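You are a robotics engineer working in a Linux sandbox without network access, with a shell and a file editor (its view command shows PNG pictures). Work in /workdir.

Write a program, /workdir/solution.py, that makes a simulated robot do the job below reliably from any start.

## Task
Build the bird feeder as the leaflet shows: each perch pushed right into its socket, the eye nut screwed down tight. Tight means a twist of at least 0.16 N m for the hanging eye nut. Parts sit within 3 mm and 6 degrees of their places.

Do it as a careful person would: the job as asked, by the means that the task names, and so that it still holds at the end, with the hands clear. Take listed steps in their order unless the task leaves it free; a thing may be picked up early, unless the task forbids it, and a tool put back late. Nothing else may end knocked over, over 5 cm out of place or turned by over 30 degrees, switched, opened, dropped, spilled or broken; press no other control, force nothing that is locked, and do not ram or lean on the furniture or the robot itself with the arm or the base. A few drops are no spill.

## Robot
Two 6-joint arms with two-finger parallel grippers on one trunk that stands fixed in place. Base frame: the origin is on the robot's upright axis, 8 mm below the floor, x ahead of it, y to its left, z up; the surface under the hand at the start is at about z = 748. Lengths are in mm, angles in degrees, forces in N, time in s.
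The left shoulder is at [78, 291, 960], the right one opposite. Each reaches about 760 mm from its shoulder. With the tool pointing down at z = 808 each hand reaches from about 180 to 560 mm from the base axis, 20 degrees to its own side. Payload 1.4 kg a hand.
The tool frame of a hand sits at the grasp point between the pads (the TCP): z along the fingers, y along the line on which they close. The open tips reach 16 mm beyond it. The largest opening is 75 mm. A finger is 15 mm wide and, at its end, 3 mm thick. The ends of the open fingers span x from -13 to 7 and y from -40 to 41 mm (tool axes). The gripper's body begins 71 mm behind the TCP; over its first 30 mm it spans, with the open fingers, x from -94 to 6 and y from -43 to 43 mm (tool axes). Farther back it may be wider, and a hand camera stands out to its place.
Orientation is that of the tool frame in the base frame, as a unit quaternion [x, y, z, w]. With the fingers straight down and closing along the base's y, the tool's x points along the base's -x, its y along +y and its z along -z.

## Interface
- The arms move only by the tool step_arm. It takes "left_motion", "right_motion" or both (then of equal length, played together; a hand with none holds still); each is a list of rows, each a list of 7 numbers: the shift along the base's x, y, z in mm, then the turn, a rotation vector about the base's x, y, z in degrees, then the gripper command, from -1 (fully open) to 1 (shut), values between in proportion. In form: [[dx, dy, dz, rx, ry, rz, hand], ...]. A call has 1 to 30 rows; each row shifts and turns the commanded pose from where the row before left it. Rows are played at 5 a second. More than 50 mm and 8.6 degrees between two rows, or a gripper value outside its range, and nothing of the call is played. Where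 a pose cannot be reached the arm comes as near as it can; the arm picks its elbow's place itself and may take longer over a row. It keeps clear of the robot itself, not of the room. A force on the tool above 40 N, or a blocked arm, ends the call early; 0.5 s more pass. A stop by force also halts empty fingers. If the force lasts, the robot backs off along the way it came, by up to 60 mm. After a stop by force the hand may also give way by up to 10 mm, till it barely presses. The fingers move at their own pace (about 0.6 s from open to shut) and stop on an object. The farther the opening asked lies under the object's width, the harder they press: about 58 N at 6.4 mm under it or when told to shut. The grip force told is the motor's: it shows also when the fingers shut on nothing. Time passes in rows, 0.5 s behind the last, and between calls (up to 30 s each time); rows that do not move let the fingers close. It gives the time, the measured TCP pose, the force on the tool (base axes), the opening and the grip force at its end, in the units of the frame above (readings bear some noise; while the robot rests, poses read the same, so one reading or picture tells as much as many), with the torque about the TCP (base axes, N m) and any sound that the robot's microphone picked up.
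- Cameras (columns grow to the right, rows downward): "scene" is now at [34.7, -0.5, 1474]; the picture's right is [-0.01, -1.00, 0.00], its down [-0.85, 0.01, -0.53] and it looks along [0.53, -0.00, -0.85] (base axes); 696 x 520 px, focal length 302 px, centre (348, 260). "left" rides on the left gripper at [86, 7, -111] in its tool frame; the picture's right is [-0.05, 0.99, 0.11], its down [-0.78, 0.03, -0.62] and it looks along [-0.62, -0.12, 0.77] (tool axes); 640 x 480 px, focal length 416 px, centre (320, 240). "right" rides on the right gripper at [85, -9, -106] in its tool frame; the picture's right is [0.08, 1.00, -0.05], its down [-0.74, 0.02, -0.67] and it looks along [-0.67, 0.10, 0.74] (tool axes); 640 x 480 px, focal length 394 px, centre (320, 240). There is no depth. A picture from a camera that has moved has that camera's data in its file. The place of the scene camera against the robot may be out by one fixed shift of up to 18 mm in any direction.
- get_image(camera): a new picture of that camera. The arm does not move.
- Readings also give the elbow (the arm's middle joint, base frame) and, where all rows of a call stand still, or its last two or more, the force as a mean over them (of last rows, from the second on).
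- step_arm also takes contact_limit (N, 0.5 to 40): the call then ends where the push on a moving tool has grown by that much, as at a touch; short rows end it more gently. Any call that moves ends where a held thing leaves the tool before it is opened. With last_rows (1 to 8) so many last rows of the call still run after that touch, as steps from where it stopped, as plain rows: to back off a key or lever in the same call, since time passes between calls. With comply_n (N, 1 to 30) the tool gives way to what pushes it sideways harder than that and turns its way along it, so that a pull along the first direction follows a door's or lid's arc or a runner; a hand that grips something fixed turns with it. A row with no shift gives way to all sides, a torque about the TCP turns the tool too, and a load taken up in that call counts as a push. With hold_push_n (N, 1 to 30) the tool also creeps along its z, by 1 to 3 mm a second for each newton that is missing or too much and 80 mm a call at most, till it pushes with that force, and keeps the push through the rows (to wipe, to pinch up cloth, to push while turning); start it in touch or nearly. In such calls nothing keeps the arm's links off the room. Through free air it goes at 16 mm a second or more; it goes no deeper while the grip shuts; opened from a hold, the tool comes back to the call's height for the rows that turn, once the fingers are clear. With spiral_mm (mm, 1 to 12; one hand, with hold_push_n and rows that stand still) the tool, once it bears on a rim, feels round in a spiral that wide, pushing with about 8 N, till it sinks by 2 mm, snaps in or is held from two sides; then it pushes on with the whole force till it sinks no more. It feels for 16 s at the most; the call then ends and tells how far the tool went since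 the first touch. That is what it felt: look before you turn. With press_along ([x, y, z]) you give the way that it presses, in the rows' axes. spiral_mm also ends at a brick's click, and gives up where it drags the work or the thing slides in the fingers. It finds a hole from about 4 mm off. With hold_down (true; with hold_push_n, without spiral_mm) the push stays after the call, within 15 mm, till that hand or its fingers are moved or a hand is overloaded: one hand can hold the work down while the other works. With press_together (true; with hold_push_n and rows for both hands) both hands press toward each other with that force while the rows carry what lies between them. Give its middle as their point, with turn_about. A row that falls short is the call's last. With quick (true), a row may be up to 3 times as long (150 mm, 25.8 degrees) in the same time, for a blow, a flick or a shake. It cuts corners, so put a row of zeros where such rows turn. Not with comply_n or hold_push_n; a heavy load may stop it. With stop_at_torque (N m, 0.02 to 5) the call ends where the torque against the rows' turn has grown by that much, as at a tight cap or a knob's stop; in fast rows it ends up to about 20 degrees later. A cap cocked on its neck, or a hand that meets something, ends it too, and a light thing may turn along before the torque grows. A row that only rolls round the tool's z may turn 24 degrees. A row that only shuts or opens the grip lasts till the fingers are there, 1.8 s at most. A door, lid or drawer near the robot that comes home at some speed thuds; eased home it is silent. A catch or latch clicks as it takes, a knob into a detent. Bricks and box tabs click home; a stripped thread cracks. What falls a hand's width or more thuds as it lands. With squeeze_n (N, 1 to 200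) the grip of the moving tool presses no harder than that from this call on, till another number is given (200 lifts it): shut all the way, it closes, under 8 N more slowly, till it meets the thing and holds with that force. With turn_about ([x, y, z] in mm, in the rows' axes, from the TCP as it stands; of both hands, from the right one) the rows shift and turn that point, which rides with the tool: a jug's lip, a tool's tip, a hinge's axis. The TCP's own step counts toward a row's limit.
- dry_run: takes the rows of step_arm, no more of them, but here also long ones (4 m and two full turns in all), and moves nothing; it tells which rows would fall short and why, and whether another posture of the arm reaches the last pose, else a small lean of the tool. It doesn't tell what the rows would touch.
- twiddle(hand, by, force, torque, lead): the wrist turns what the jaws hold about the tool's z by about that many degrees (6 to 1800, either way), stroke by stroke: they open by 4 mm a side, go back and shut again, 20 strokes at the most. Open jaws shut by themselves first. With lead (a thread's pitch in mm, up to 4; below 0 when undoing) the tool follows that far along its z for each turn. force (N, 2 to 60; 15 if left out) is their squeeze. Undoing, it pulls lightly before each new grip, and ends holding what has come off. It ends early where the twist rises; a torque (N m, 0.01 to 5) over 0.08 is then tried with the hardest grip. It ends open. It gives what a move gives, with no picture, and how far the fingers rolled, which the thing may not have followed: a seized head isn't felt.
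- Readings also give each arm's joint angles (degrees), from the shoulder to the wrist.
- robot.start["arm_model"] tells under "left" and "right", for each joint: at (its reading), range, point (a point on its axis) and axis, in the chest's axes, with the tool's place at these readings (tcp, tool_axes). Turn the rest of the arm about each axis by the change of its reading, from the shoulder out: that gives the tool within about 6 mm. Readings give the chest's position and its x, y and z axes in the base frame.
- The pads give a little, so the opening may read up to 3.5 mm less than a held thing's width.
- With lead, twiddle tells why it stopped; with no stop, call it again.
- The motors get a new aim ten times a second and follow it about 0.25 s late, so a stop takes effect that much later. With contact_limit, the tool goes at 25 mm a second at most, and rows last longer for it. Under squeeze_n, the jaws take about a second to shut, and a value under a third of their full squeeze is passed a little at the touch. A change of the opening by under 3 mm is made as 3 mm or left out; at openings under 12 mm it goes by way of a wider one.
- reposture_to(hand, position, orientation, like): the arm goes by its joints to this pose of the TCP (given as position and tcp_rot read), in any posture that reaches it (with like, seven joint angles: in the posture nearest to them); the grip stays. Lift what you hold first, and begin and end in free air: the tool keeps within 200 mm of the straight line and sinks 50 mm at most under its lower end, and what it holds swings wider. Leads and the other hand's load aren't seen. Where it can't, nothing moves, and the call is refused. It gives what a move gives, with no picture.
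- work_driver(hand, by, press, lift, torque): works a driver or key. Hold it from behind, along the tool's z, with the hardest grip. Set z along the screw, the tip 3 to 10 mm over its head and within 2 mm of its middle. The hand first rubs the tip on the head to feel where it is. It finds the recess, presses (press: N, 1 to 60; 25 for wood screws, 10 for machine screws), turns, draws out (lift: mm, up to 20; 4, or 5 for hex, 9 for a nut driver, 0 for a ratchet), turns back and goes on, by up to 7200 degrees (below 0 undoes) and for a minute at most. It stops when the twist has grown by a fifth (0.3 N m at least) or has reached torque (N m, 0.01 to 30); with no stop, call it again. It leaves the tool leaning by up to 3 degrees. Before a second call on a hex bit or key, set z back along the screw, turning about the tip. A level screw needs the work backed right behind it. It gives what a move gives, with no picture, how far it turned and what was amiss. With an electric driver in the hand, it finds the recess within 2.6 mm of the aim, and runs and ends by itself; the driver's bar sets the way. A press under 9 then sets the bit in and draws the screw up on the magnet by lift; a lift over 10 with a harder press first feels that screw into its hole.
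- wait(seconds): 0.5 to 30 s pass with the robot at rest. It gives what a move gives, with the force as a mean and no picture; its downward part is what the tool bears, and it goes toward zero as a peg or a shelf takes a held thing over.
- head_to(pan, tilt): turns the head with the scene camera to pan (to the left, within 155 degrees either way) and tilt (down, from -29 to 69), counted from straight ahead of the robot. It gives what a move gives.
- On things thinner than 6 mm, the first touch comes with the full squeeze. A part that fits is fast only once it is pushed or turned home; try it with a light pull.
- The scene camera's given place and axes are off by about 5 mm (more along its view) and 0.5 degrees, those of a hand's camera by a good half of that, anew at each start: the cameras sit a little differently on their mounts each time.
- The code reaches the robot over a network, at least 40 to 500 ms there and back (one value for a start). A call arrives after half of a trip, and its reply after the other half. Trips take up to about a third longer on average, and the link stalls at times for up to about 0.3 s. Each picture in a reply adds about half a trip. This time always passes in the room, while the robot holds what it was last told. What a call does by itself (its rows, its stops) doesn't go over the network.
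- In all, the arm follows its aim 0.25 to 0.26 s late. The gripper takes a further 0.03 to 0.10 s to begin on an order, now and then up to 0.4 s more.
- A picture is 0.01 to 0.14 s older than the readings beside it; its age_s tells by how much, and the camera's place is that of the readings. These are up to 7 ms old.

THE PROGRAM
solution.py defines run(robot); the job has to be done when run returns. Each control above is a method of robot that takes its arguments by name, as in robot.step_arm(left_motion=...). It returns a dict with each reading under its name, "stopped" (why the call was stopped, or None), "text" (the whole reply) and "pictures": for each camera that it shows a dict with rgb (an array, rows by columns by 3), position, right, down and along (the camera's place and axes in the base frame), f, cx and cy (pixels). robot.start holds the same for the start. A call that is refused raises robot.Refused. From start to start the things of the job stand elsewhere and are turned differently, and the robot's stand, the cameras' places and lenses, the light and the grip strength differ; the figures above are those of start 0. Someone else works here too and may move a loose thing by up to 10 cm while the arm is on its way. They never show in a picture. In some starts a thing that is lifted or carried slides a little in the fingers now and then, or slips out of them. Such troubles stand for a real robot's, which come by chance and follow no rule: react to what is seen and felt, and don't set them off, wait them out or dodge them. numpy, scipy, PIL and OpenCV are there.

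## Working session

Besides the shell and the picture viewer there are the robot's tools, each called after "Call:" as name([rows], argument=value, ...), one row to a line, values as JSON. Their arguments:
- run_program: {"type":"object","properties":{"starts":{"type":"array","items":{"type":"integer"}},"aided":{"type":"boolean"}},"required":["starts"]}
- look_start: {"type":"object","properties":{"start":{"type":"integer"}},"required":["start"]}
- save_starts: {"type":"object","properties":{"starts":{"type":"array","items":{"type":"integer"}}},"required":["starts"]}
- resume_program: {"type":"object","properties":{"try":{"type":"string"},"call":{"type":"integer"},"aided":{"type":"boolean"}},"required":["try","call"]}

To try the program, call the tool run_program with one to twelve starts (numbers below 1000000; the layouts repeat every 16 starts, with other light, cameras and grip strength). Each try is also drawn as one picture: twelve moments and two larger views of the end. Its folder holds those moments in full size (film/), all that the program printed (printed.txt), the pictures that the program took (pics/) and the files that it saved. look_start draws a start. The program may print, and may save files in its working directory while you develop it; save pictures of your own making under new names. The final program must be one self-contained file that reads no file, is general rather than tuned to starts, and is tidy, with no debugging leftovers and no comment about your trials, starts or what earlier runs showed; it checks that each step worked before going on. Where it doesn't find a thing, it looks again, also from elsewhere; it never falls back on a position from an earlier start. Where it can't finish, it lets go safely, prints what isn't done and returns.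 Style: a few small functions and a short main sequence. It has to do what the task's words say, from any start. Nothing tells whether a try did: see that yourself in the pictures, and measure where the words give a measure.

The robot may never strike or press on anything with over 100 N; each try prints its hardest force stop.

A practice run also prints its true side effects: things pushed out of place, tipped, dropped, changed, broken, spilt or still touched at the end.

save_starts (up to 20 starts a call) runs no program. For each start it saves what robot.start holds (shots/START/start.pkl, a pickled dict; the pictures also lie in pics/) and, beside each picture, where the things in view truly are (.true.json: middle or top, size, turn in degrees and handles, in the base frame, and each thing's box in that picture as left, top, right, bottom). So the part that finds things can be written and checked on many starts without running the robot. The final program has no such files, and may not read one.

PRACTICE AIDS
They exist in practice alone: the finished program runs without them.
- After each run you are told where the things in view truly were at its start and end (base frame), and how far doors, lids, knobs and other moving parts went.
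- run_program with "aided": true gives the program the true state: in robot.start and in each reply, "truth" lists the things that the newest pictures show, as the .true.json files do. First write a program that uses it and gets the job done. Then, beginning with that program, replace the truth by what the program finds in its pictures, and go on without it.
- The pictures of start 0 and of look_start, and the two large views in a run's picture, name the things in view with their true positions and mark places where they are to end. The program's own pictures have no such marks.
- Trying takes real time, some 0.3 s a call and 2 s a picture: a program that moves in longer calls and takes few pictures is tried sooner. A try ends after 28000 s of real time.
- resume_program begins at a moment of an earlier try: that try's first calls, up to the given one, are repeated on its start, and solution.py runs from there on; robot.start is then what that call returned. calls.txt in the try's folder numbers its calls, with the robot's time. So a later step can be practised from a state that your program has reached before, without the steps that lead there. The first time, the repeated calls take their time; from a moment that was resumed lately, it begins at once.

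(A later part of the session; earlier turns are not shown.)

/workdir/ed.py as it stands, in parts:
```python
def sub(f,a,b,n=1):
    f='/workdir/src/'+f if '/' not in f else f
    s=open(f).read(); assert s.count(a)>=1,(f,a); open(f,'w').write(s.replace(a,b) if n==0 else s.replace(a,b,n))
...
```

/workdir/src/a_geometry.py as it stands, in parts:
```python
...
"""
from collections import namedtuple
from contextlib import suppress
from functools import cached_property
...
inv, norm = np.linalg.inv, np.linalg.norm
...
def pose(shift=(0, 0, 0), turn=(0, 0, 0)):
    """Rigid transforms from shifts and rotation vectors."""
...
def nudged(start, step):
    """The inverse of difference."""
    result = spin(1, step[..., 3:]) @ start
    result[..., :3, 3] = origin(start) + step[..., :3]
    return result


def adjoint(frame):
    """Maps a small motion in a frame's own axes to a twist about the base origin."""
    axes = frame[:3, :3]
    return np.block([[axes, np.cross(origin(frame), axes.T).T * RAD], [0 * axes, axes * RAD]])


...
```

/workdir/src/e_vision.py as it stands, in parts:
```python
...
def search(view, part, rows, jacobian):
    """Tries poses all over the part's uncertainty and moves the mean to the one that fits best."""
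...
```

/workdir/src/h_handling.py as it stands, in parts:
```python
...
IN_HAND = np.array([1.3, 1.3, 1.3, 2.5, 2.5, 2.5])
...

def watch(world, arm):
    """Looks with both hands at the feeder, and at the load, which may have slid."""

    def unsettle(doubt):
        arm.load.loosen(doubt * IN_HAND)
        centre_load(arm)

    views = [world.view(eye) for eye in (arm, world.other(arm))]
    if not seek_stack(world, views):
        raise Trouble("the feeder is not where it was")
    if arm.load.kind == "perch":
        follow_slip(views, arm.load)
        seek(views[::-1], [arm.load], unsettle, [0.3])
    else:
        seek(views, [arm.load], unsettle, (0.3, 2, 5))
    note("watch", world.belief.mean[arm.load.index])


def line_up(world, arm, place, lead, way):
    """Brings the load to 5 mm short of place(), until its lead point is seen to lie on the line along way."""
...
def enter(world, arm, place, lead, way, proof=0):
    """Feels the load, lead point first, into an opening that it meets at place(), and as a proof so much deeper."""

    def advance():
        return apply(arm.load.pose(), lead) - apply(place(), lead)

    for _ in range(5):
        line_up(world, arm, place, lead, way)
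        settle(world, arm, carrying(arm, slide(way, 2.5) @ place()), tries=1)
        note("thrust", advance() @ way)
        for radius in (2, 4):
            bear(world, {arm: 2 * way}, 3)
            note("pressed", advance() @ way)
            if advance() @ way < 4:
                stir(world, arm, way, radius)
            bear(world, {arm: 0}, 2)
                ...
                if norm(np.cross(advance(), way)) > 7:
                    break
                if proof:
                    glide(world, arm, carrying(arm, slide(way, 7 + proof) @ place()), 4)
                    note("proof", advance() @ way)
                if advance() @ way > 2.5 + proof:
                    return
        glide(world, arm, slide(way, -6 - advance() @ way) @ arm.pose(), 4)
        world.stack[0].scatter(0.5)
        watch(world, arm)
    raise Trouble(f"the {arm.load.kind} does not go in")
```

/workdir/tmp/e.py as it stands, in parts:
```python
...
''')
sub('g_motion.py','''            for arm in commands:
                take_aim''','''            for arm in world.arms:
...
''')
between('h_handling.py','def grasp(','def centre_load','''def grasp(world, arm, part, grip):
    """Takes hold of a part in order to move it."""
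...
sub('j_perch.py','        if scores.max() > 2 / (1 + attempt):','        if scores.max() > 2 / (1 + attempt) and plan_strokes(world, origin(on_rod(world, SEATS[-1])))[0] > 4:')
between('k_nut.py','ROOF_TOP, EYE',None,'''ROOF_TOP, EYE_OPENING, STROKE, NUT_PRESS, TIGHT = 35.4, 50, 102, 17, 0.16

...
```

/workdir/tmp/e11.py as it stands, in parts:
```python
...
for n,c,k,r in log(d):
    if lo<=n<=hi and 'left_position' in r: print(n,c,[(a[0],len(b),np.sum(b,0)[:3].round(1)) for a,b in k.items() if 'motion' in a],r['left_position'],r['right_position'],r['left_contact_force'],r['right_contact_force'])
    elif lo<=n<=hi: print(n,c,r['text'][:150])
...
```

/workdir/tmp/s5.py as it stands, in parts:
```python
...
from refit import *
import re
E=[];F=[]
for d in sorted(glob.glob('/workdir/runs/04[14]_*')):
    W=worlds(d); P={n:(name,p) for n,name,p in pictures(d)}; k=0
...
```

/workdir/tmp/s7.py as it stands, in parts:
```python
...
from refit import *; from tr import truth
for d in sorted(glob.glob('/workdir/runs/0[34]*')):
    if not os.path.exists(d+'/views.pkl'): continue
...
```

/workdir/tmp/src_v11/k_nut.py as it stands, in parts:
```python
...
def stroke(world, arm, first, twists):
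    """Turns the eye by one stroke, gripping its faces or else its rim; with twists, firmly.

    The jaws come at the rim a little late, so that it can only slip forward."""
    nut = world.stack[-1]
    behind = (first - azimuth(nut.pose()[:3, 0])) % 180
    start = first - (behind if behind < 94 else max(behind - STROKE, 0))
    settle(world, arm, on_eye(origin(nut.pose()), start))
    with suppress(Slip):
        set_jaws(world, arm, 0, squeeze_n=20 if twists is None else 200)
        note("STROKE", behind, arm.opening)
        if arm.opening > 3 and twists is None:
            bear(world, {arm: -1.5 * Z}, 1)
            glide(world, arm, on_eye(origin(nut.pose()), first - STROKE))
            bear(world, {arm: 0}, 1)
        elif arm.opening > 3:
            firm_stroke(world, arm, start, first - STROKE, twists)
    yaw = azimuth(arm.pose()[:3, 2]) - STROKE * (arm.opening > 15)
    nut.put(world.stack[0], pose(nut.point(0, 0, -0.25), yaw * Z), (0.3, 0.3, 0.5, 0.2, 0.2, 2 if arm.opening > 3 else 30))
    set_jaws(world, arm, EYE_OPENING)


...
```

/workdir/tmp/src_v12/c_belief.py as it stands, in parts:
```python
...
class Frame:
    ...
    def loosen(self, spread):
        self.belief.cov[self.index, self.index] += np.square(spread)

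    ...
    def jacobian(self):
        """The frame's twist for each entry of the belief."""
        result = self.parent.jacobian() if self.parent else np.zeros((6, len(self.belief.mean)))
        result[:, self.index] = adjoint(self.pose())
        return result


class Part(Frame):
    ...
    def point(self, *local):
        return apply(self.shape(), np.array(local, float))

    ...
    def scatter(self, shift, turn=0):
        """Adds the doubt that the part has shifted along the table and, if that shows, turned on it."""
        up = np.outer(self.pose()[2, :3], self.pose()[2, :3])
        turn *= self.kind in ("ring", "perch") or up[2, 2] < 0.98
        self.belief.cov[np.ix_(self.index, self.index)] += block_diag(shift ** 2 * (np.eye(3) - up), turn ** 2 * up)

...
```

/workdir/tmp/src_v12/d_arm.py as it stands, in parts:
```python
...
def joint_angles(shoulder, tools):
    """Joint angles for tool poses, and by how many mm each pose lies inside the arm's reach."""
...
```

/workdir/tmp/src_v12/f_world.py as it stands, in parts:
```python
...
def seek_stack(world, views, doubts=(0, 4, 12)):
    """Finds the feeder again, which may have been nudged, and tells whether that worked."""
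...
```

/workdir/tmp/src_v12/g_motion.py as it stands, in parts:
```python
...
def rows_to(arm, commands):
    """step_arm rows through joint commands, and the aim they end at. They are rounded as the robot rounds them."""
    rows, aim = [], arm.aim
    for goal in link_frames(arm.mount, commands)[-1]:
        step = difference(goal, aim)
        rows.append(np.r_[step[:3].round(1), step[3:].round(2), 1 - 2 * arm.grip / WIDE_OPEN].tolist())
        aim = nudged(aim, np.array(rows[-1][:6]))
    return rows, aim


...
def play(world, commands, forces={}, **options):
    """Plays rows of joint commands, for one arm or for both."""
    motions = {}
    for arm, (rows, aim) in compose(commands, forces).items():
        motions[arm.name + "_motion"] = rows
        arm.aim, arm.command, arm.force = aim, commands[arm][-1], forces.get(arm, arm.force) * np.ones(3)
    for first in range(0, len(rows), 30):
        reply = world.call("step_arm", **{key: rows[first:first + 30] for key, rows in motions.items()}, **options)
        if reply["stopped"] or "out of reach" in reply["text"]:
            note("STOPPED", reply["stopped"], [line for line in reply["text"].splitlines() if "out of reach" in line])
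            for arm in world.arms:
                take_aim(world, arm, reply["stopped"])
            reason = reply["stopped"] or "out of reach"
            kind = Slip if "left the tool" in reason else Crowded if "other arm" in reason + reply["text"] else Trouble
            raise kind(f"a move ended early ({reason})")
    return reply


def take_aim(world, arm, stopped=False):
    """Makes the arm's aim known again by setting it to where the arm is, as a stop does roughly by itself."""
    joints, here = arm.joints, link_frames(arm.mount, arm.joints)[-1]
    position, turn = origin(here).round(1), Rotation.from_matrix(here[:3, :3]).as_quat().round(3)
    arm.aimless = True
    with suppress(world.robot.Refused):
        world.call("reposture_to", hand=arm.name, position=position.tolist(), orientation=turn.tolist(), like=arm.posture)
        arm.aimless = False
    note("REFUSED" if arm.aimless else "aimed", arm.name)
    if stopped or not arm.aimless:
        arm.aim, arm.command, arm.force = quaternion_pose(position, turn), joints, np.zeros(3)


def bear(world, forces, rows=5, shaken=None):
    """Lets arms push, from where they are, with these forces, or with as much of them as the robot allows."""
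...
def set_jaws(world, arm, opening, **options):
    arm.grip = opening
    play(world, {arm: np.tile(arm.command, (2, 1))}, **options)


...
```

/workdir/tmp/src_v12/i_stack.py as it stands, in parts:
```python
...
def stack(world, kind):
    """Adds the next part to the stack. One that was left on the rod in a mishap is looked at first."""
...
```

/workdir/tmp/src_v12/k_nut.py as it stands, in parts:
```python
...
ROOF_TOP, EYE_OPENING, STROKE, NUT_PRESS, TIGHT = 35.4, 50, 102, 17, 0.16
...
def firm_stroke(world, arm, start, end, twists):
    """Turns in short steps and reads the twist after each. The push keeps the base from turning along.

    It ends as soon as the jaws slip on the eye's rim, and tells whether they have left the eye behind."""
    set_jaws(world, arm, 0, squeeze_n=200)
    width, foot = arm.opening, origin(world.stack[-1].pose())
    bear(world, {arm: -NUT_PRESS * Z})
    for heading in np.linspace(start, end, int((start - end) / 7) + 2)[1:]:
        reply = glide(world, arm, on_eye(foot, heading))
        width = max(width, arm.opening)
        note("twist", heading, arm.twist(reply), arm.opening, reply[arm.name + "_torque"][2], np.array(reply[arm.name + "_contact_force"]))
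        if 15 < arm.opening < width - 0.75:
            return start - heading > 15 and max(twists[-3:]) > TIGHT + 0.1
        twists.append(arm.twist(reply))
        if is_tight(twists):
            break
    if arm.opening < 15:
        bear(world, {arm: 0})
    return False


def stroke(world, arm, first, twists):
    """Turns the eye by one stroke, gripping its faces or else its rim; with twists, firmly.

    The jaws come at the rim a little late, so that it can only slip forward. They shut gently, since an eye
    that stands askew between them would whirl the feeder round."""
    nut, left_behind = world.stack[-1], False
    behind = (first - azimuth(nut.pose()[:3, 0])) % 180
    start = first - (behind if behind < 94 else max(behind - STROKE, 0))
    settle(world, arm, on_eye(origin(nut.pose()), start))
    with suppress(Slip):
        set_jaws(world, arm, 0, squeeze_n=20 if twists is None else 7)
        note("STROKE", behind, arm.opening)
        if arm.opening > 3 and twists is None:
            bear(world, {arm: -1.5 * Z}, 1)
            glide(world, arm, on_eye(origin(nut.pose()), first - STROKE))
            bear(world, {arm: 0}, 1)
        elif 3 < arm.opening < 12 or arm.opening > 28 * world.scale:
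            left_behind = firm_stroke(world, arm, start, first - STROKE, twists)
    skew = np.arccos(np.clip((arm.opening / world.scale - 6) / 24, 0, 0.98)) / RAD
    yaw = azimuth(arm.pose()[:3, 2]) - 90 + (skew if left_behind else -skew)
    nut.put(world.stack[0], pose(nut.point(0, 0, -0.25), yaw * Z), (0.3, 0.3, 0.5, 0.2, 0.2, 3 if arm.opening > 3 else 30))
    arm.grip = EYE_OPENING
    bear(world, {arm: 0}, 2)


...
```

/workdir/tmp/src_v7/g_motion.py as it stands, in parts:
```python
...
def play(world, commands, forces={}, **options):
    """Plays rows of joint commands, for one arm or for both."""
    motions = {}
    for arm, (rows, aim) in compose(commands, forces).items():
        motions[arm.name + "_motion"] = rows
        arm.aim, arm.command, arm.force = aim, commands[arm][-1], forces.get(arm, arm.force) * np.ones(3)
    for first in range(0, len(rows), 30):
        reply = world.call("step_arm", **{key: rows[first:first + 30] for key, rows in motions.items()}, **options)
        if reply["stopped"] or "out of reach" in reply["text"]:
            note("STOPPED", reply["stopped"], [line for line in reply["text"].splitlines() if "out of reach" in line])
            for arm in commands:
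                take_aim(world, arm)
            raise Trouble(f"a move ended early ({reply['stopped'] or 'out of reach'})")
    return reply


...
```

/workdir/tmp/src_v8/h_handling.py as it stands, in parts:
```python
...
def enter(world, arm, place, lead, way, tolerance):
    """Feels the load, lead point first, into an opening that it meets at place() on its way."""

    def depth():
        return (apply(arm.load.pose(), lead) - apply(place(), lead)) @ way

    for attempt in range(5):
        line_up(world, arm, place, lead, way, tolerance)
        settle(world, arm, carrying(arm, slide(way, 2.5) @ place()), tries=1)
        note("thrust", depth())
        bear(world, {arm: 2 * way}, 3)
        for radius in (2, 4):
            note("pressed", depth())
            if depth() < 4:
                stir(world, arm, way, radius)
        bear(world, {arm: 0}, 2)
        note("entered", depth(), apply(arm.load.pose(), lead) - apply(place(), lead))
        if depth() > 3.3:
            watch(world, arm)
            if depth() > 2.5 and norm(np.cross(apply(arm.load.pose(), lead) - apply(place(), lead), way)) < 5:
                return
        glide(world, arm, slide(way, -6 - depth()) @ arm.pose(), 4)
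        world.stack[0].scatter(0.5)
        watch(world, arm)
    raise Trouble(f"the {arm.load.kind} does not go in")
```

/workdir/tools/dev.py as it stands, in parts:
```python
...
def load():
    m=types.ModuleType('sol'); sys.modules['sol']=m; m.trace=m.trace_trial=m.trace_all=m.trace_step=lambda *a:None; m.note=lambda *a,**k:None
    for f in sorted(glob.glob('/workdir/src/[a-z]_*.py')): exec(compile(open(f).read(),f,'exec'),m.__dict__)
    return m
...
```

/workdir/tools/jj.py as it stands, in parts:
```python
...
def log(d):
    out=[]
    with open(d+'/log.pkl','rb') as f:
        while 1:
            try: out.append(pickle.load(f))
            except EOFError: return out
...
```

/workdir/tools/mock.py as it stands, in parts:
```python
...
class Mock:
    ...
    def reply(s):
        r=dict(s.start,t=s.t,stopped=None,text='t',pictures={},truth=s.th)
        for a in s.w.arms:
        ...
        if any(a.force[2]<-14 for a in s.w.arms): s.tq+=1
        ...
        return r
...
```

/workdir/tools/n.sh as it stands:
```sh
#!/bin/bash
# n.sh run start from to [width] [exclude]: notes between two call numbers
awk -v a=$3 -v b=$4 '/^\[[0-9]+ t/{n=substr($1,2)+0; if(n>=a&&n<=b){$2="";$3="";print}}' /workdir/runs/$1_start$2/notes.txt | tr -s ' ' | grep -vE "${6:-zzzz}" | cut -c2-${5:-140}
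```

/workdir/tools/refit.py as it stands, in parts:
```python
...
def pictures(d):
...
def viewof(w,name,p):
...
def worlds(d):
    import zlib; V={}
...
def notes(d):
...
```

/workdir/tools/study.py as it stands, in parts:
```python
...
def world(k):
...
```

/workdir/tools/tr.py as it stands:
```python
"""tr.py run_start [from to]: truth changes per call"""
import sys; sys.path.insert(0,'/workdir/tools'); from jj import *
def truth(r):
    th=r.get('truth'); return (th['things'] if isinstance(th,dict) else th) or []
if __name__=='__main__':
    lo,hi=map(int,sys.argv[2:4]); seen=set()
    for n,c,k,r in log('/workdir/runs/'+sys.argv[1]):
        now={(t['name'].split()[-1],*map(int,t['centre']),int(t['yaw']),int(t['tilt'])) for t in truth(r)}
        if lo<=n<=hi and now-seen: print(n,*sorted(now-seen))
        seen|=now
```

View /workdir/tmp/m.png

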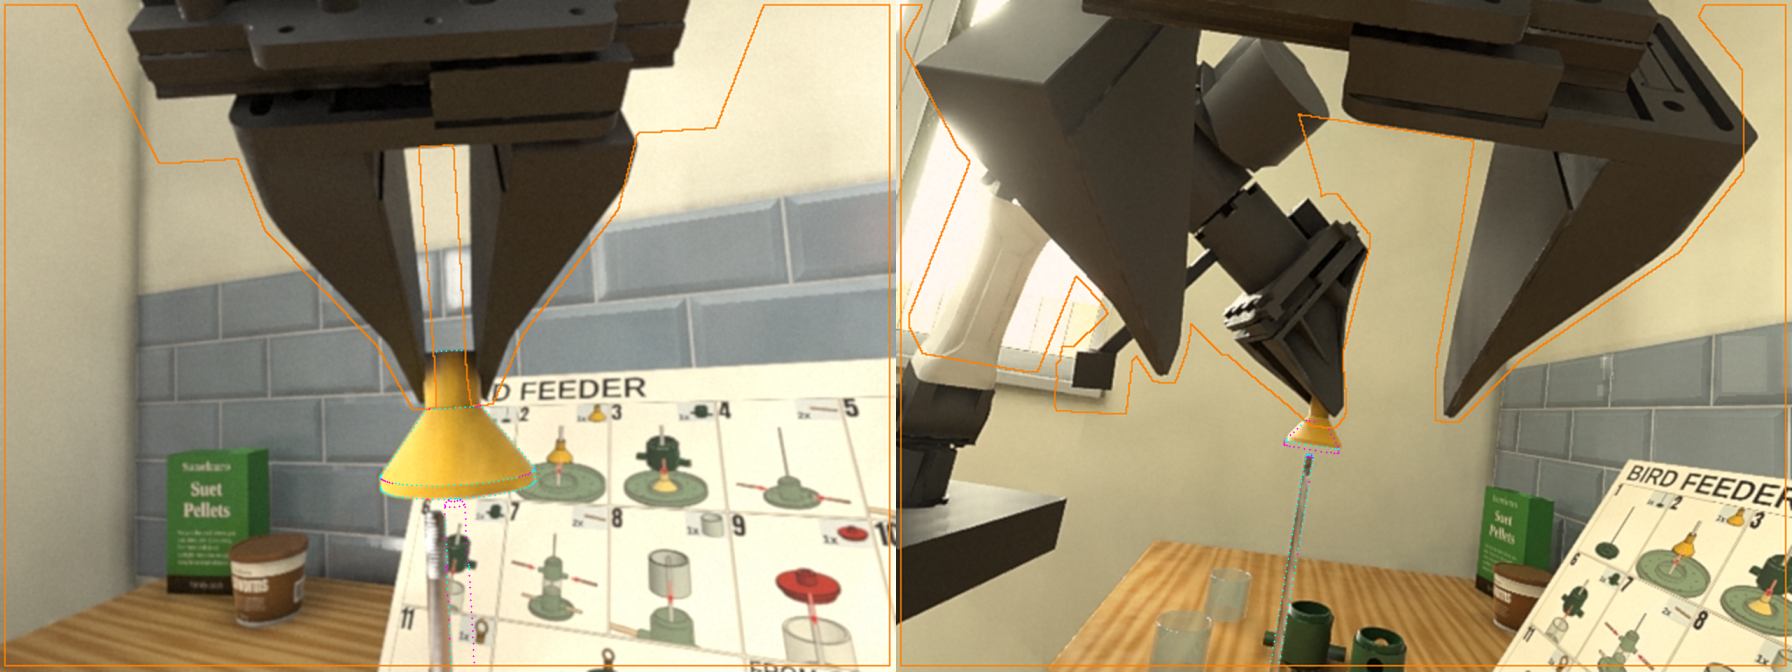

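```bash
cd /workdir && export OMP_NUM_THREADS=1 PYTHONPATH=$PYTHONPATH:/workdir; cat > tmp/e18.py <<'E'
import sys; sys.path.insert(0,'/workdir/tools'); from refit import *
from tr import truth
d='/workdir/runs/'+sys.argv[1]; P={n:(name,p) for n,name,p in pictures(d)}; W=worlds(d); T={}; cur={}
for n,c,k,r in log(d):
    for t in truth(r): cur[t['name'].split()[-1]]=np.array(t['centre'])
    T[n]=dict(cur)
N=[n for n,t in notes(d) if t.startswith('watch') and int(sys.argv[2])<=n<=int(sys.argv[3])][::int(sys.argv[4])]
for n in N:
    out=[]
    for doubt in (0,2,4,12):
        w=W(n); V=[viewof(w,*P[m]) for m in (n-1,n)]; load=[a.load for a in w.arms if a.load][0]
        err=lambda:((load.point(0,0,15)-w.stack[0].point(0,0,0))-(T[n][load.kind]-T[n]['base']))[:2].round(1)
        if not doubt: out.append(str(err()))
        w.stack[0].scatter(doubt)
        for a in w.arms: w.belief.cov[a.play,a.play]+=np.square(min(doubt,6)*np.array(S.JOINT_PLAY))
        sh=[S.fit(v,p) or 0 for p in (w.stack[0],load) for v in V]
        out.append('%s%s'%(' '.join('%.2f'%s for s in sh),err()))
    print(n,*out,sep=' | ')
E
python tmp/e18.py 047_start150 40 60 1;  python tmp/e18.py 047_start150 150 680 12; grep -E "FETCH|stand by" runs/047_start150/notes.txt | head -14
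```

```text
42 | [-2.6  2.4] | 0.78 0.94 0.94 0.00[-2.7  4.4] | 0.63 0.94 0.94 0.73[-2.7  4.9] | 0.72 0.93 0.94 0.84[0.2 0.6] | 0.71 0.93 0.94 0.83[0.9 0.8]
45 | [-2.4  5.1] | 0.70 0.93 0.95 0.00[-2.3  5.4] | 0.68 0.92 0.95 0.00[-1.9  5.5] | 0.68 0.86 0.95 0.83[3.7 8.6] | 0.76 0.93 0.95 0.71[0.6 0.3]
54 | [-1.8  5.6] | 0.60 0.93 0.94 0.00[-2.3  5.2] | 0.73 0.94 0.95 0.51[-2.9 -0.9] | 0.75 0.89 0.94 0.59[2.5 2.8] | 0.80 0.89 0.94 0.63[2.5 2.9]
58 | [-3.9  3.1] | 0.68 0.93 0.94 0.00[-3.6  4.9] | 0.87 0.95 0.95 0.00[-4.1 -2. ] | 0.86 0.95 0.94 0.00[-4.1 -1.9] | 0.82 0.83 0.94 0.70[0.9 1.3]
168 | [-3.   3.4] | 0.00 0.85 0.94 0.00[-1.4  4.3] | 0.60 0.84 0.94 0.00[-3.5  4.8] | 0.00 0.86 0.94 0.94[0.3 7.1] | 0.81 0.92 0.94 0.00[6.9 5.9]
224 | [-0.2  6.8] | 0.61 0.94 0.95 0.00[-0.3  7. ] | 0.69 0.95 0.95 0.67[0.4 1.2] | 0.69 0.94 0.95 0.00[-0.  1.] | 0.76 0.91 0.95 0.81[4.5 3.9]
310 | [-0.5  6.6] | 0.68 0.93 0.94 0.00[-0.9  5.6] | 0.87 0.92 0.94 0.76[0.6 0.9] | 0.83 0.89 0.94 0.57[0.4 0.8] | 0.83 0.90 0.94 0.78[0.7 1.1]
364 | [1.  6.6] | 0.69 0.93 0.94 0.53[1.4 6.3] | 0.74 0.93 0.94 0.00[0.7 0.1] | 0.79 0.93 0.94 0.00[0.8 0.1] | 0.74 0.88 0.94 0.73[5.9 3.3]
446 | [0.2 6.3] | 0.58 0.90 0.95 0.00[0.2 6.3] | 0.80 0.89 0.95 0.00[-0.9 -0.6] | 0.79 0.91 0.95 0.00[-2.8 -1.9] | 0.78 0.89 0.95 0.00[-3.6 -2.7]
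530 | [0.7 5.7] | 0.58 0.87 0.93 0.00[0.7 6. ] | 0.94 0.88 0.93 0.80[1.4 0.5] | 0.94 0.86 0.93 0.77[1.4 0.5] | 0.97 0.86 0.93 0.78[1.4 0.5]
586 | [0.2 6.8] | 0.65 0.85 0.95 0.60[0.6 6.7] | 0.87 0.83 0.95 0.78[0.7 0.5] | 0.90 0.83 0.95 0.79[0.7 0.6] | 0.89 0.86 0.95 0.79[0.6 0.5]
[30 t70 w128] FETCH cone 6.61 left 40.0 58.0
[39 t101 w161] stand by 90.0 390 5 0.37
[157 t295 w502] FETCH cone 6.92 left -11.98 58.0
[165 t324 w535] stand by 90.0 390 5 0.36
[276 t504 w842] FETCH cone 6.45 left -64.98 58.0
[286 t537 w880] stand by 90.0 390 5 0.34
[384 t690 w1120] FETCH cone 6.27 left -33.68 58.0
[392 t712 w1147] stand by 90.0 390 5 0.31
[499 t893 w1440] FETCH cone 5.9 left -4.29 58.0
[509 t922 w1469] stand by 90.0 390 5 0.3
[625 t1135 w1827] FETCH cone 5.03 right 39.19 58.0
[634 t1170 w1862] stand by -70.0 300 5 0.2
[664 t1216 w1934] FETCH ring 8.92 left -53.58 61.0
[675 t1251 w1971] stand by 60.0 300 20 0.69
```

```bash
cd /workdir && export OMP_NUM_THREADS=1 PYTHONPATH=$PYTHONPATH:/workdir; tools/n.sh 047 151 696 745 130 "seek |look|settle"; python tools/tr.py 047_start151 700 718 | cut -c1-170; python - <<'E'
import sys; sys.path.insert(0,'/workdir/tools'); from refit import *
d='/workdir/runs/047_start151'
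for n,c,k,r in log(d):
    if 705<=n<=718 and c=='step_arm':
        rows={a:np.array(b) for a,b in k.items() if a.endswith('motion')}
        print(n,{a[0]:(len(b),b.sum(0)[:6].round(0),b[-1,6].round(1)) for a,b in rows.items()}, r.get('left_position'), r.get('left_contact_force'), r['left_grip_width'])
for d in sorted(glob.glob('/workdir/runs/0[34]*')):
    if not os.path.exists(d+'/log.pkl'): continue
    t=0
    for n,c,k,r,*_ in log(d):
        if c=='step_arm' and 'out of reach' in r['text']:
            print(d[-12:],n,{a[0]:len(b) for a,b in k.items() if a.endswith('motion')},'%.1f'%(r['t']-t),r['stopped'],[l.replace('out of reach, approached as far as the arm can','').replace('the arm would ','')[:130] for l in r['text'].splitlines() if 'out of reach' in l])
        t=r.get('t',t)
E
```

```text
698 gap 0.58
700 STROKE 101.73 29.0
704 twist -0.8 0.13 28.1 0.22 [ 3.5 -5.5 15.6]
705 twist -7.6 0.09 28.1 0.16 [ 1.6 -3.8 14.3]
706 twist -14.4 0.21 27.9 0.29 [ 1. -5.1 15.4]
707 twist -21.2 0.2 28.1 0.26 [ 1.1 -4.4 14.6]
708 twist -28.0 0.29 28.1 0.33 [ 1.3 -3.7 14.3]
709 twist -34.8 0.52 28.1 0.55 [-0.6 -2.8 15.1]
710 twist -41.6 0.39 28.3 0.39 [-1.7 -2. 15.5]
711 twist -48.4 0.4 28.3 0.39 [-3.1 1.9 15.1]
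712 STOPPED stopped in row 2 (left hand): the force on the tool passed its limit at 40 N (the readings are from after the stop); 
713 aimed left
714 aimed right
714 TROUBLE a move ended early (stopped in row 2 (left hand): the force on the tool passed its limit at 40 N (the readings are fr
726 STROKES [12.4 6. 12.31 66. ]
727 stand by 50.0 390 5 0.46
730 gap 0.28
733 STROKE 154.94 29.4
737 twist -53.07 0.61 28.3 0.59 [ 0.9 -3.9 14.2]
738 twist -59.2 0.62 28.6 0.57 [-3.7 0.3 16.7]
741 gap 0.36
742 CHECKPOINT tightening_the_nut call 742
742 STEP finding the perches again
742 stand by -20.0 240 5 0.8
743 stand by 30.0 390 35 0.26
704 ('cone', 504, -153, 760, -174, 0) ('nut', 504, -154, 986, 78, 0) ('perch', 524, -97, 848, 70, 3) ('ring', 502, -154, 862, -111, 0) ('roof', 503, -153, 948, 155, 0)
705 ('lid', 503, -154, 936, 73, 0) ('nut', 504, -154, 986, 72, 0) ('perch', 480, -211, 849, 67, 68) ('ring', 503, -154, 772, 69, 0)
706 ('base', 503, -154, 858, -119, 0) ('cone', 503, -153, 760, -175, 0) ('lid', 502, -154, 936, 73, 0) ('nut', 503, -154, 986, 65, 0) ('perch', 478, -211, 849, 67, 68) ('
707 ('base', 502, -153, 858, -120, 0) ('cone', 503, -153, 760, -176, 0) ('lid', 502, -153, 936, 72, 0) ('nut', 502, -153, 986, 59, 0) ('perch', 477, -210, 848, 66, 68) ('
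708 ('cone', 502, -152, 760, -176, 0) ('lid', 501, -153, 936, 71, 0) ('nut', 502, -153, 986, 52, 0) ('perch', 476, -209, 848, 65, 68) ('perch', 477, -210, 758, -114, 23) 
709 ('base', 501, -152, 858, -122, 0) ('cone', 502, -152, 760, -177, 0) ('lid', 501, -152, 936, 70, 0) ('nut', 501, -152, 986, 47, 0) ('perch', 474, -208, 848, 64, 68) ('
710 ('cone', 502, -151, 760, -178, 0) ('nut', 502, -152, 986, 42, 0) ('perch', 473, -207, 848, 64, 68) ('perch', 475, -208, 758, -116, 23) ('perch', 527, -96, 758, 65, 23
711 ('base', 503, -150, 858, -126, 0) ('cone', 503, -150, 760, 178, 0) ('lid', 502, -150, 936, 66, 0) ('nut', 503, -150, 986, 36, 0) ('perch', 471, -204, 848, 60, 68) ('p
712 ('base', 503, -151, 858, -126, 0) ('cone', 503, -150, 760, 179, 0) ('lid', 502, -151, 936, 66, 0) ('nut', 503, -151, 986, 36, 0) ('perch', 472, -204, 849, 60, 68) ('p
713 ('perch', 530, -97, 848, 63, 3)
705 {'l': (3, array([-3., 10., -8.,  0.,  3., -5.]), np.float64(1.0))} [494.4, -159.0, 994.0] [1.6, -3.8, 14.3] 28.1
706 {'l': (3, array([-5.,  7., -9., -0.,  3., -5.]), np.float64(1.0))} [493.3, -158.1, 993.6] [1.0, -5.1, 15.4] 27.9
707 {'l': (3, array([-5.,  6., -8., -1.,  4., -5.]), np.float64(1.0))} [492.6, -157.1, 992.5] [1.1, -4.4, 14.6] 28.1
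708 {'l': (3, array([-5.,  4., -7., -2.,  4., -5.]), np.float64(1.0))} [492.1, -156.2, 992.0] [1.3, -3.7, 14.3] 28.1
709 {'l': (3, array([-4.,  3., -5., -2.,  4., -5.]), np.float64(1.0))} [492.1, -155.3, 993.2] [-0.6, -2.8, 15.1] 28.1
710 {'l': (3, array([-3.,  1., -3., -3.,  4., -5.]), np.float64(1.0))} [491.9, -154.9, 991.7] [-1.7, -2.0, 15.5] 28.3
711 {'l': (3, array([ 0., -3., -1., -3.,  3., -5.]), np.float64(1.0))} [493.8, -153.5, 992.7] [-3.1, 1.9, 15.1] 28.3
712 {'l': (6, array([ 56., -60., 168., -23., -22.,   2.]), np.float64(-0.3))} [490.5, -149.3, 972.5] [-1.1, 1.4, 2.2] 47.2
715 {'l': (5, array([-0., -1.,  2., -0., -0., -0.]), np.float64(-0.3)), 'r': (5, array([ 0.,  0.,  1.,  0., -0., -0.]), np.float64(-0.7))} [490.1, -149.4, 972.5] [0.4, -1.7, -0.9] 50.4
716 {'l': (30, array([-31., 666., 167., -19.,  16.,  79.]), np.float64(-0.3))} [463.5, 516.5, 1142.7] [6.3, 2.4, 3.9] 50.4
717 {'l': (13, array([-418.,    0.,  -77.,  -38.,   16.,   65.]), np.float64(-0.3))} [40.9, 518.0, 1064.4] [1.2, 2.5, 0.4] 50.4
718 {'r': (24, array([-408., -211.,   49.,  -14.,   54., -158.]), np.float64(-0.7))} [40.9, 518.0, 1064.4] [0.9, 1.0, 0.9] 50.4
/036_start24 228 {'r': 20, 'l': 20} 4.1 None ['left hand : row 13 (row 13: meet the other arm; short by 4.0 mm and 0.0 degrees)', 'right hand : row 13 (row 13: meet the other arm; short by 13.0 mm and 2.0 degrees)']
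/036_start24 241 {'r': 30} 1.4 None ['right hand : row 1 (row 1: the arm is stretched; short by 35.0 mm and 5.0 degrees)']
/036_start41 783 {'r': 7} 2.1 None ['right hand : row 7 (row 7: meet the other arm; short by 5.0 mm and 0.0 degrees)']
/036_start41 954 {'r': 7} 2.5 None ['right hand : row 6 (row 6: meet the other arm; short by 11.0 mm and 0.0 degrees)']
/037_start22 162 {'r': 20} 2.6 None ["right hand : row 5 (row 5: meet the robot's body; short by 0.0 mm and 0.0 degrees)"]
044_start114 76 {'l': 17} 2.9 None ['left hand : row 9 (row 9: meet the other arm; short by 6.0 mm and 0.0 degrees)']
044_start114 125 {'l': 16} 2.5 None ['left hand : row 5 (row 5: meet the other arm; short by 3.0 mm and 0.0 degrees)']
044_start114 171 {'l': 17} 3.4 None ['left hand : row 11 (row 11: meet the other arm; short by 10.0 mm and 0.0 degrees)']
045_start114 186 {'l': 6} 2.4 None ['left hand : row 5 (row 5: meet the other arm; short by 7.0 mm and 1.0 degrees)']
047_start146 191 {'r': 20, 'l': 20} 3.8 None ['right hand : row 15 (row 15: meet the other arm; short by 18.0 mm and 3.0 degrees)']
047_start146 298 {'r': 20, 'l': 20} 3.9 None ['right hand : row 16 (row 16: meet the other arm; short by 3.0 mm and 0.0 degrees)']
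047_start146 571 {'r': 30} 6.6 None ['right hand : row 30 (row 30: meet the other arm; short by 36.0 mm and 2.0 degrees)']
```

```bash
cd /workdir && export OMP_NUM_THREADS=1 PYTHONPATH=$PYTHONPATH:/workdir; python - <<'E'
from ed import *
sub('k_nut.py','''    if arm.opening < 15:
        bear(world, {arm: 0})
    return False
''','''    return False
''')
sub('k_nut.py','''            left_behind = firm_stroke(world, arm, start, first - STROKE, twists)
''','''            left_behind = firm_stroke(world, arm, start, first - STROKE, twists)
            bear(world, {arm: 0})
''')
sub('k_nut.py','''    arm.grip = EYE_OPENING
    bear(world, {arm: 0}, 2)
''','''    set_jaws(world, arm, EYE_OPENING)
''')
sub('a_geometry.py','from collections import namedtuple\n','import re\nfrom collections import namedtuple\n')
sub('g_motion.py','''            for arm in world.arms:
                take_aim(world, arm, reply["stopped"])
''','''            for arm in commands:
                take_back(arm, motions[arm.name + "_motion"][first:], reply["text"])
            for arm in world.arms:
                take_aim(world, arm, reply["stopped"])
''')
sub('g_motion.py','''def take_aim(''','''def take_back(arm, rows, text):
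    """Takes off an arm's aim what was left of its rows, if the reply tells that one of them fell short."""
    last = re.search(r"out of reach.*?row (\\d+)", text)
    short = re.search(arm.name + r" hand out of reach.*?short by ([\\d.]+) mm", text)
    if last:
        rest = np.array(rows)[int(last[1]) - 1:, :6]
        rest[0] *= min(float(short[1]) / (norm(rest[0, :3]) + 0.1), 1) if short else 0
        for row in rest[::-1]:
            arm.aim = nudged(arm.aim, -row)
        arm.command, arm.force = joint_angles(arm.mount, arm.aim)[0], np.zeros(3)


def take_aim(''')
sub('h_handling.py','''def watch(world, arm):
    """Looks with both hands at the feeder, and at the load, which may have slid."""

    def unsettle(doubt):
        arm.load.loosen(doubt * IN_HAND)''','''def watch(world, arm, doubt=0):
    """Looks with both hands at the feeder, and at the load, which may have slid."""

    def unsettle(slip):
        arm.load.loosen(slip * IN_HAND)''')
sub('h_handling.py','if not seek_stack(world, views):','if not seek_stack(world, views, (doubt, 4 + doubt, 12)):')
sub('h_handling.py','''    for _ in range(5):
        line_up(''','''    for attempt in range(5):
        line_up(''')
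sub('h_handling.py','''        world.stack[0].scatter(0.5)
        watch(world, arm)
    raise''','''        watch(world, arm, 1.5 + attempt / 2)
    raise''')
sub('c_belief.py','result[:, self.index] = adjoint(self.pose())','result[:, self.index] = adjoint(self.pose() @ pose(0 * Z, -self.belief.mean[self.index[3:]]))')
E
grep -E "found|TROUBLE|LOST|RELAY|FETCH|PERCH " runs/047_start148/notes.txt | sed -n '24,70p' | cut -c1-110; cat src/l_detect.py; grep -n "def nudged" -A8 src/a_geometry.py; grep -n PLATFORM src/b_shapes.py
```

```text
[336 t682 w1310] TROUBLE a perch cannot be made out and has to be felt for
[347 t712 w1344] PERCH 2 12.65 left
[356 t733 w1365] TROUBLE the jaws missed the perch
[401 t832 w1505] found perch 1.78 [857.12 353.57 747.97]
[403 t839 w1511] PERCH 2 12.66 left
[403 t839 w1511] FETCH perch 7.65 left -91.39 24.0
[455 t942 w1781] TROUBLE a perch cannot be made out and has to be felt for
[461 t961 w1799] LOST perch 0.1 0.9 [858.85 368.43 748.75]
[521 t1084 w1966] found perch 1.72 [ 196.1  -393.01  747.33]
[527 t1097 w1982] PERCH 2 12.71 left
[536 t1119 w2005] TROUBLE the jaws missed the perch
[541 t1128 w2016] LOST perch 0.03 0.83 [ 195.45 -410.64  746.91]
[581 t1233 w2170] found perch 1.68 [874.12 592.81 747.55]
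[581 t1233 w2172] found perch 1.68 [912.03 371.46 747.74]
[583 t1241 w2180] PERCH 2 12.72 left
[583 t1241 w2180] TROUBLE there is no way to shift the perch
[588 t1247 w2188] LOST perch 0.07 0.72 [889.51 582.9  747.56]
[590 t1252 w2196] LOST perch 0.12 0.81 [907.78 373.16 750.91]
[628 t1350 w2346] found perch 1.7 [913.67 377.91 747.07]
[637 t1375 w2384] LOST perch 0.13 0.62 [915.16 364.17 747.24]
[648 t1396 w2416] found perch 1.48 [744.96 276.34 747.  ]
[650 t1402 w2425] found perch 1.53 [249.3  282.45 747.07]
[652 t1407 w2432] LOST perch 0.13 0.87 [250.03 291.11 747.12]
[658 t1424 w2458] found perch 1.83 [911.41 353.38 746.89]
[660 t1431 w2464] PERCH 2 12.72 left
[660 t1431 w2465] TROUBLE there is no way to shift the perch
# ---------------------------------------------------------------- finding loose parts

# Weights on log RGB that give about 1 for a part against the table, the least that they give, and the range of the
# part's brightness against the table. The clear tubes look bluer than a deep brown table and greener than a pale one.
TINTS = {
    "base": ([(-2, 2, 0)], 0.4, -9, 0.1),
    "roof": ([(-2, 2, 0)], 0.4, -9, 0.1),
    "ring": ([(-2, 2, 0)], 0.4, -9, -0.25),
    "lid": ([(1.6, -1.6, 0)], 0.42, -9, 0),
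    "cone": ([(0.7, 1, -1.7)], -0.1, -0.2, 9),
    "tube": ([(-3, -0.4, 3), (-12, 16, -4.5)], 0.3, -0.35, 9),
    "nut": ([(1.2, 1, -2.2)], 0.1, -9, 0.15),
    "perch": ([(0, 0.7, 0.7)], 0, -0.5, 9),
}
ODDNESS = np.float32([(-6.6, 6.6, 0), (1.65, 1.65, -3.3), (0, 2.3, 0)])


def over_rest(world, point):
    """Whether a point is over the perches' rest; until that is mapped, any point may be."""
    return world.rest is None or (abs(apply(inv(world.rest), point)) < (30, 85, 99)).all()


def centroid(polygon):
    moments = cv2.moments(polygon)
    return np.array([moments["m10"], moments["m01"]]) / (moments["m00"] + 1e-9)


def overlap(first, second, excused=0):
    common = cv2.intersectConvexConvex(first, second)[0]
    return common / max(cv2.contourArea(first) + cv2.contourArea(second) - common - excused, common + 1e-9)


class Scan:
    """A view seen as patches that stand out from the table, whose grain is taken out of the picture."""

    def __init__(self, view):
        self.view, self.world, self.camera = view, view.world, view.camera.pose()
        self.plane = np.r_[np.c_[view.focal * np.eye(2), view.centre], [Z]] @ (inv(self.camera) @ self.world.table.pose())[:3, [0, 1, 3]]
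        tones, free = np.log(cv2.GaussianBlur(view.rgb.astype(np.float32), (0, 0), 0.8) + 8), self.open_to_sight()
        spots = box(np.arange(200, 800, 7), np.arange(-600, 601, 7), [1])
        spots = spots[(spots @ self.world.area.T).max(1) < 40]
        spots = spots[sample(np.pad(np.float32(free[1:-1, 1:-1]), 1), self.pixels(spots[None]))[0] > 0.9]
        self.tones = None
        if len(spots) > 60:
            tones -= np.median(sample(tones, self.pixels(spots[None]))[0], 0)
            self.table = norm(np.diff(tones), axis=2) < 0.25
            if self.world.grain is None:
                self.world.grain = self.grain(tones, spots)
            self.tones = tones - self.bare_table(tones, free & self.table & (tones[..., 1] > -0.35))
            self.oddness = np.sqrt(cv2.GaussianBlur(((self.tones @ ODDNESS.T) ** 2).sum(2), (0, 0), 0.8))
            self.backdrop = cv2.dilate(self.wider_than(np.uint8(self.oddness > 0.35), 65), np.ones((3, 3), np.uint8)) > 0

    def pixels(self, spots):
        image = spots @ self.plane.T
        return image[..., :2] / np.maximum(image[..., 2:], 1e-3)

    def grain(self, tones, spots):
        """The direction in which the table's colour changes least."""
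        ways = spin(Z, np.arange(0, 180, 0.5))[:, None, :3, 0]
        ahead, behind = (sample(tones, self.pixels(spots + length * ways)) for length in (12, -12))
        return ways[np.minimum(norm(ahead - behind, axis=2), 0.15).mean(1).argmin(), 0]

    def bare_table(self, tones, bare):
        """The table's own colour at each pixel: the mean of the bare table along the grain."""
        layers = np.dstack([tones, bare]) * bare[..., None]
        total = sum(cv2.warpPerspective(layers, self.plane @ (np.eye(3) + np.outer(length * self.world.grain, Z)) @ inv(self.plane),
                                        bare.shape[::-1]) for length in np.r_[-75:-20:10, 25:80:10])
        return total[..., :3] / (total[..., 3:] + 0.2)

    def silhouette(self, kind, place):
        cloud = CLOUDS[kind][CLOUDS[kind][:, 2] < (12 if kind == "base" else 99)] * self.world.scale
        return cv2.convexHull(self.view.project(apply(inv(self.camera) @ place, cloud)).clip(-3000, 3000).astype(np.float32))

    def filled(self, polygon, growth=0):
        mask = cv2.fillConvexPoly(np.zeros(self.view.rgb.shape[:2], np.uint8), np.rint(polygon).astype(np.int32), 1)
        return cv2.dilate(mask, np.ones((2 * growth + 1,) * 2, np.uint8)) > 0

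    def open_to_sight(self, *ignore):
        """The pixels that neither the robot nor a known part covers."""
        covered = [self.filled(self.silhouette(part.kind, part.pose()), 1) for part in self.world.parts if part not in ignore]
        return np.isinf(self.view.robot_depth) & ~np.any(covered, 0)

    def wider_than(self, cue, width):
        """What is left of a cue where things narrower than so many millimetres are taken out."""
        size = int(width * self.view.focal / (origin(self.camera)[2] - self.world.level)) | 1
        return cv2.morphologyEx(cue, cv2.MORPH_OPEN, np.ones((size, size), np.uint8))

    def likeness(self, kind):
        likeness = (self.tones @ np.float32(TINTS[kind][0]).T).max(2)
        return likeness - self.wider_than(likeness, 12) if kind == "perch" else likeness

    def presence(self, part):
        """How well a part stands out where it is believed to be; None if that can't be seen."""
        polygon = self.silhouette(part.kind, part.pose())
        inside, around = (self.filled(polygon, growth) & self.open_to_sight(part) for growth in (0, 7))
        if self.tones is None or inside.sum() < 0.7 * cv2.contourArea(polygon) + 5 or around.sum() < inside.sum() + 20:
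            return None
        return max(np.clip(cue[inside], 0, 1).mean() - np.clip(np.median(cue[around & ~inside]), 0, 1)
                   for cue in (self.likeness(part.kind), self.oddness))

    def on_plane(self, pixel, height):
        ray = self.camera[:3, :3] @ np.r_[(pixel - self.view.centre) / self.view.focal, 1]
        return origin(self.camera) + ray * (self.world.level + height - origin(self.camera)[2]) / min(ray[2], -1e-3)

    def patches(self, kind):
        """The outlines and the strength of patches that have about a part's colour and size and lie on the table."""
        likeness, free, (_, least, darkest, brightest) = self.likeness(kind), self.open_to_sight(), TINTS[kind]
        cues = likeness, likeness * ~self.backdrop, self.oddness, self.oddness * ~self.backdrop
        for mask in [cue > level for cue in cues for level in (0.25, 0.37, 0.55, 0.8, 1.1)]:
            for contour in cv2.findContours(np.uint8(mask & free), cv2.RETR_LIST, cv2.CHAIN_APPROX_SIMPLE)[0]:
                if cv2.contourArea(contour, oriented=True) > -12:
                    continue
                polygon = cv2.convexHull(np.float32(contour + [(0.5, 0), (-0.5, 0), (0, 0.5), (0, -0.5)]).reshape(-1, 2))
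                spot = self.on_plane(centroid(polygon), 15)
                expected = self.silhouette(kind, pose(spot - 15 * Z) @ stances(self.world, kind)[0])
                if 180 < spot[0] < 900 and abs(spot[1]) < 700 and 0.35 < cv2.contourArea(polygon) / (cv2.contourArea(expected) + 1) < 2.2:
                    inside, around = self.filled(polygon), self.filled(polygon, 6) & ~self.filled(polygon, 2)
                    strength = min(likeness[inside].mean(), 1)
                    if (strength > least and darkest < np.median(self.tones[inside, 1]) < brightest
                            and free[inside].mean() > 0.8 and self.table[around].mean() > 0.4):
                        yield polygon, strength

    def stances(self, kind):
        """Parts are taken to have fallen over only once the work has begun."""
        return stances(self.world, kind)[:None if self.world.stack else 1]

    def covers(self, kind, polygon):
        """Poses in which a part lies centred on a patch."""
        lift = (REST_HEIGHT - 4) * (kind == "perch" and over_rest(self.world, self.on_plane(centroid(polygon), REST_HEIGHT)))
        for stance in self.stances(kind):
            height = apply(stance, CLOUDS[kind])[:, 2].clip(0, 58).mean() + lift
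            spot = self.on_plane(centroid(polygon), height)
            for yaw in range(0, 360, 15) if stance[2, 2] < 0.7 else range(0, 180, {"ring": 10, "perch": 5}.get(kind, 180)):
                place = pose(spot + (lift - height) * Z, yaw * Z) @ stance
                yield pose(spot - self.on_plane(centroid(self.silhouette(kind, place)), height)) @ place

    def completed(self, kind, polygon, place):
        """The best overlap with a patch, and the pose for it, if the rest of the part may lie where it can't be made out."""
        blind, trials = (self.backdrop | ~self.open_to_sight()) & ~self.filled(polygon), []
        for shifted in pose(box(range(-14, 15, 7), range(-14, 15, 7), [0])) @ place:
            silhouette = self.silhouette(kind, shifted)
            trials.append((overlap(polygon, silhouette, 0.7 * np.count_nonzero(blind & self.filled(silhouette))), shifted))
        return max(trials, key=lambda trial: trial[0])

    def candidates(self, kind):
        """For the best patches, a score and the pose in which a part covers them best."""
        found, best = [], []
        for polygon, strength in self.patches(kind):
            bonus = (0.5 if kind == "perch" else 0.3) * strength
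            for place in self.covers(kind, polygon):
                found.append((overlap(polygon, self.silhouette(kind, place)) + bonus, bonus, polygon, place))
        for score, bonus, polygon, place in sorted(found, key=lambda entry: -entry[0]):
            if score > 0.65 and len(best) < 6 * len(self.stances(kind)) and all(
                    norm(origin(place) - origin(other)) > 20 or place[:3, 2] @ other[:3, 2] < 0.7 for _, other in best):
                score, place = self.completed(kind, polygon, place)
                best.append((score + bonus, place))
        return best


def in_row(world, place, others):
    """Whether another perch lies beside this place, as they do on their rest."""
    return any(abs(local[0, 0]) > 0.94 and abs(local[0, 3]) < 20 and abs(abs(local[1, 3]) - 36) < 8
               for local in [inv(place) @ other for other in others + [perch.pose() for perch in world.loose("perch")]])


def sighted(view, part, place):
    """Tells the belief that a part lies on the table in the direction in which a camera sees this place."""
    part.lay(place, 4)
    part.scatter(100)
    ray = unit(apply(inv(place), origin(view.camera.pose())))
    view.world.belief.tighten(relative_jacobian(view, part)[:3], (np.eye(3) - np.outer(ray, ray)) / 12)


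def detect(view, part, standard):
    """Searches a picture for a missing part. It is taken to be at the best patch, if that is up to the standard."""
    world, scan, trials = view.world, Scan(view), []
    before, candidates = world.belief.state(), scan.candidates(part.kind) if scan.tones is not None else []
    for score, place in candidates:
        if part.kind == "perch" and not in_row(world, place, [other for _, other in candidates]):
            score -= 0.3
        sighted(view, part, place)
        world.parts.append(part)
        trials.append((score + (fit(view, part) or 0), part.nominal, world.belief.state()))
        trace_trial(view, part, score, trials[-1][0] - score)
        world.parts.remove(part)
        world.belief.restore(before)
    score, part.nominal, state = max(trials, key=lambda trial: trial[0], default=(0, part.nominal, None))
    if score > standard + 0.4 * (view.camera is world.head and len(scan.stances(part.kind)) > 1):
        world.belief.restore(state)
        part.scatter(3, 6)
        world.missing.remove(part)
        world.parts.append(part)
        note("found", part.kind, score, origin(part.pose()))


75:def nudged(start, step):
76-    """The inverse of difference."""
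77-    result = spin(1, step[..., 3:]) @ start
78-    result[..., :3, 3] = origin(start) + step[..., :3]
79-    return result
80-
81-
82-def adjoint(frame):
83-    """Maps a small motion in a frame's own axes to a twist about the base origin."""
139:PLATFORM = np.vstack([box([165], np.arange(-470, 471, 20), np.arange(755, 896, 20)),
```

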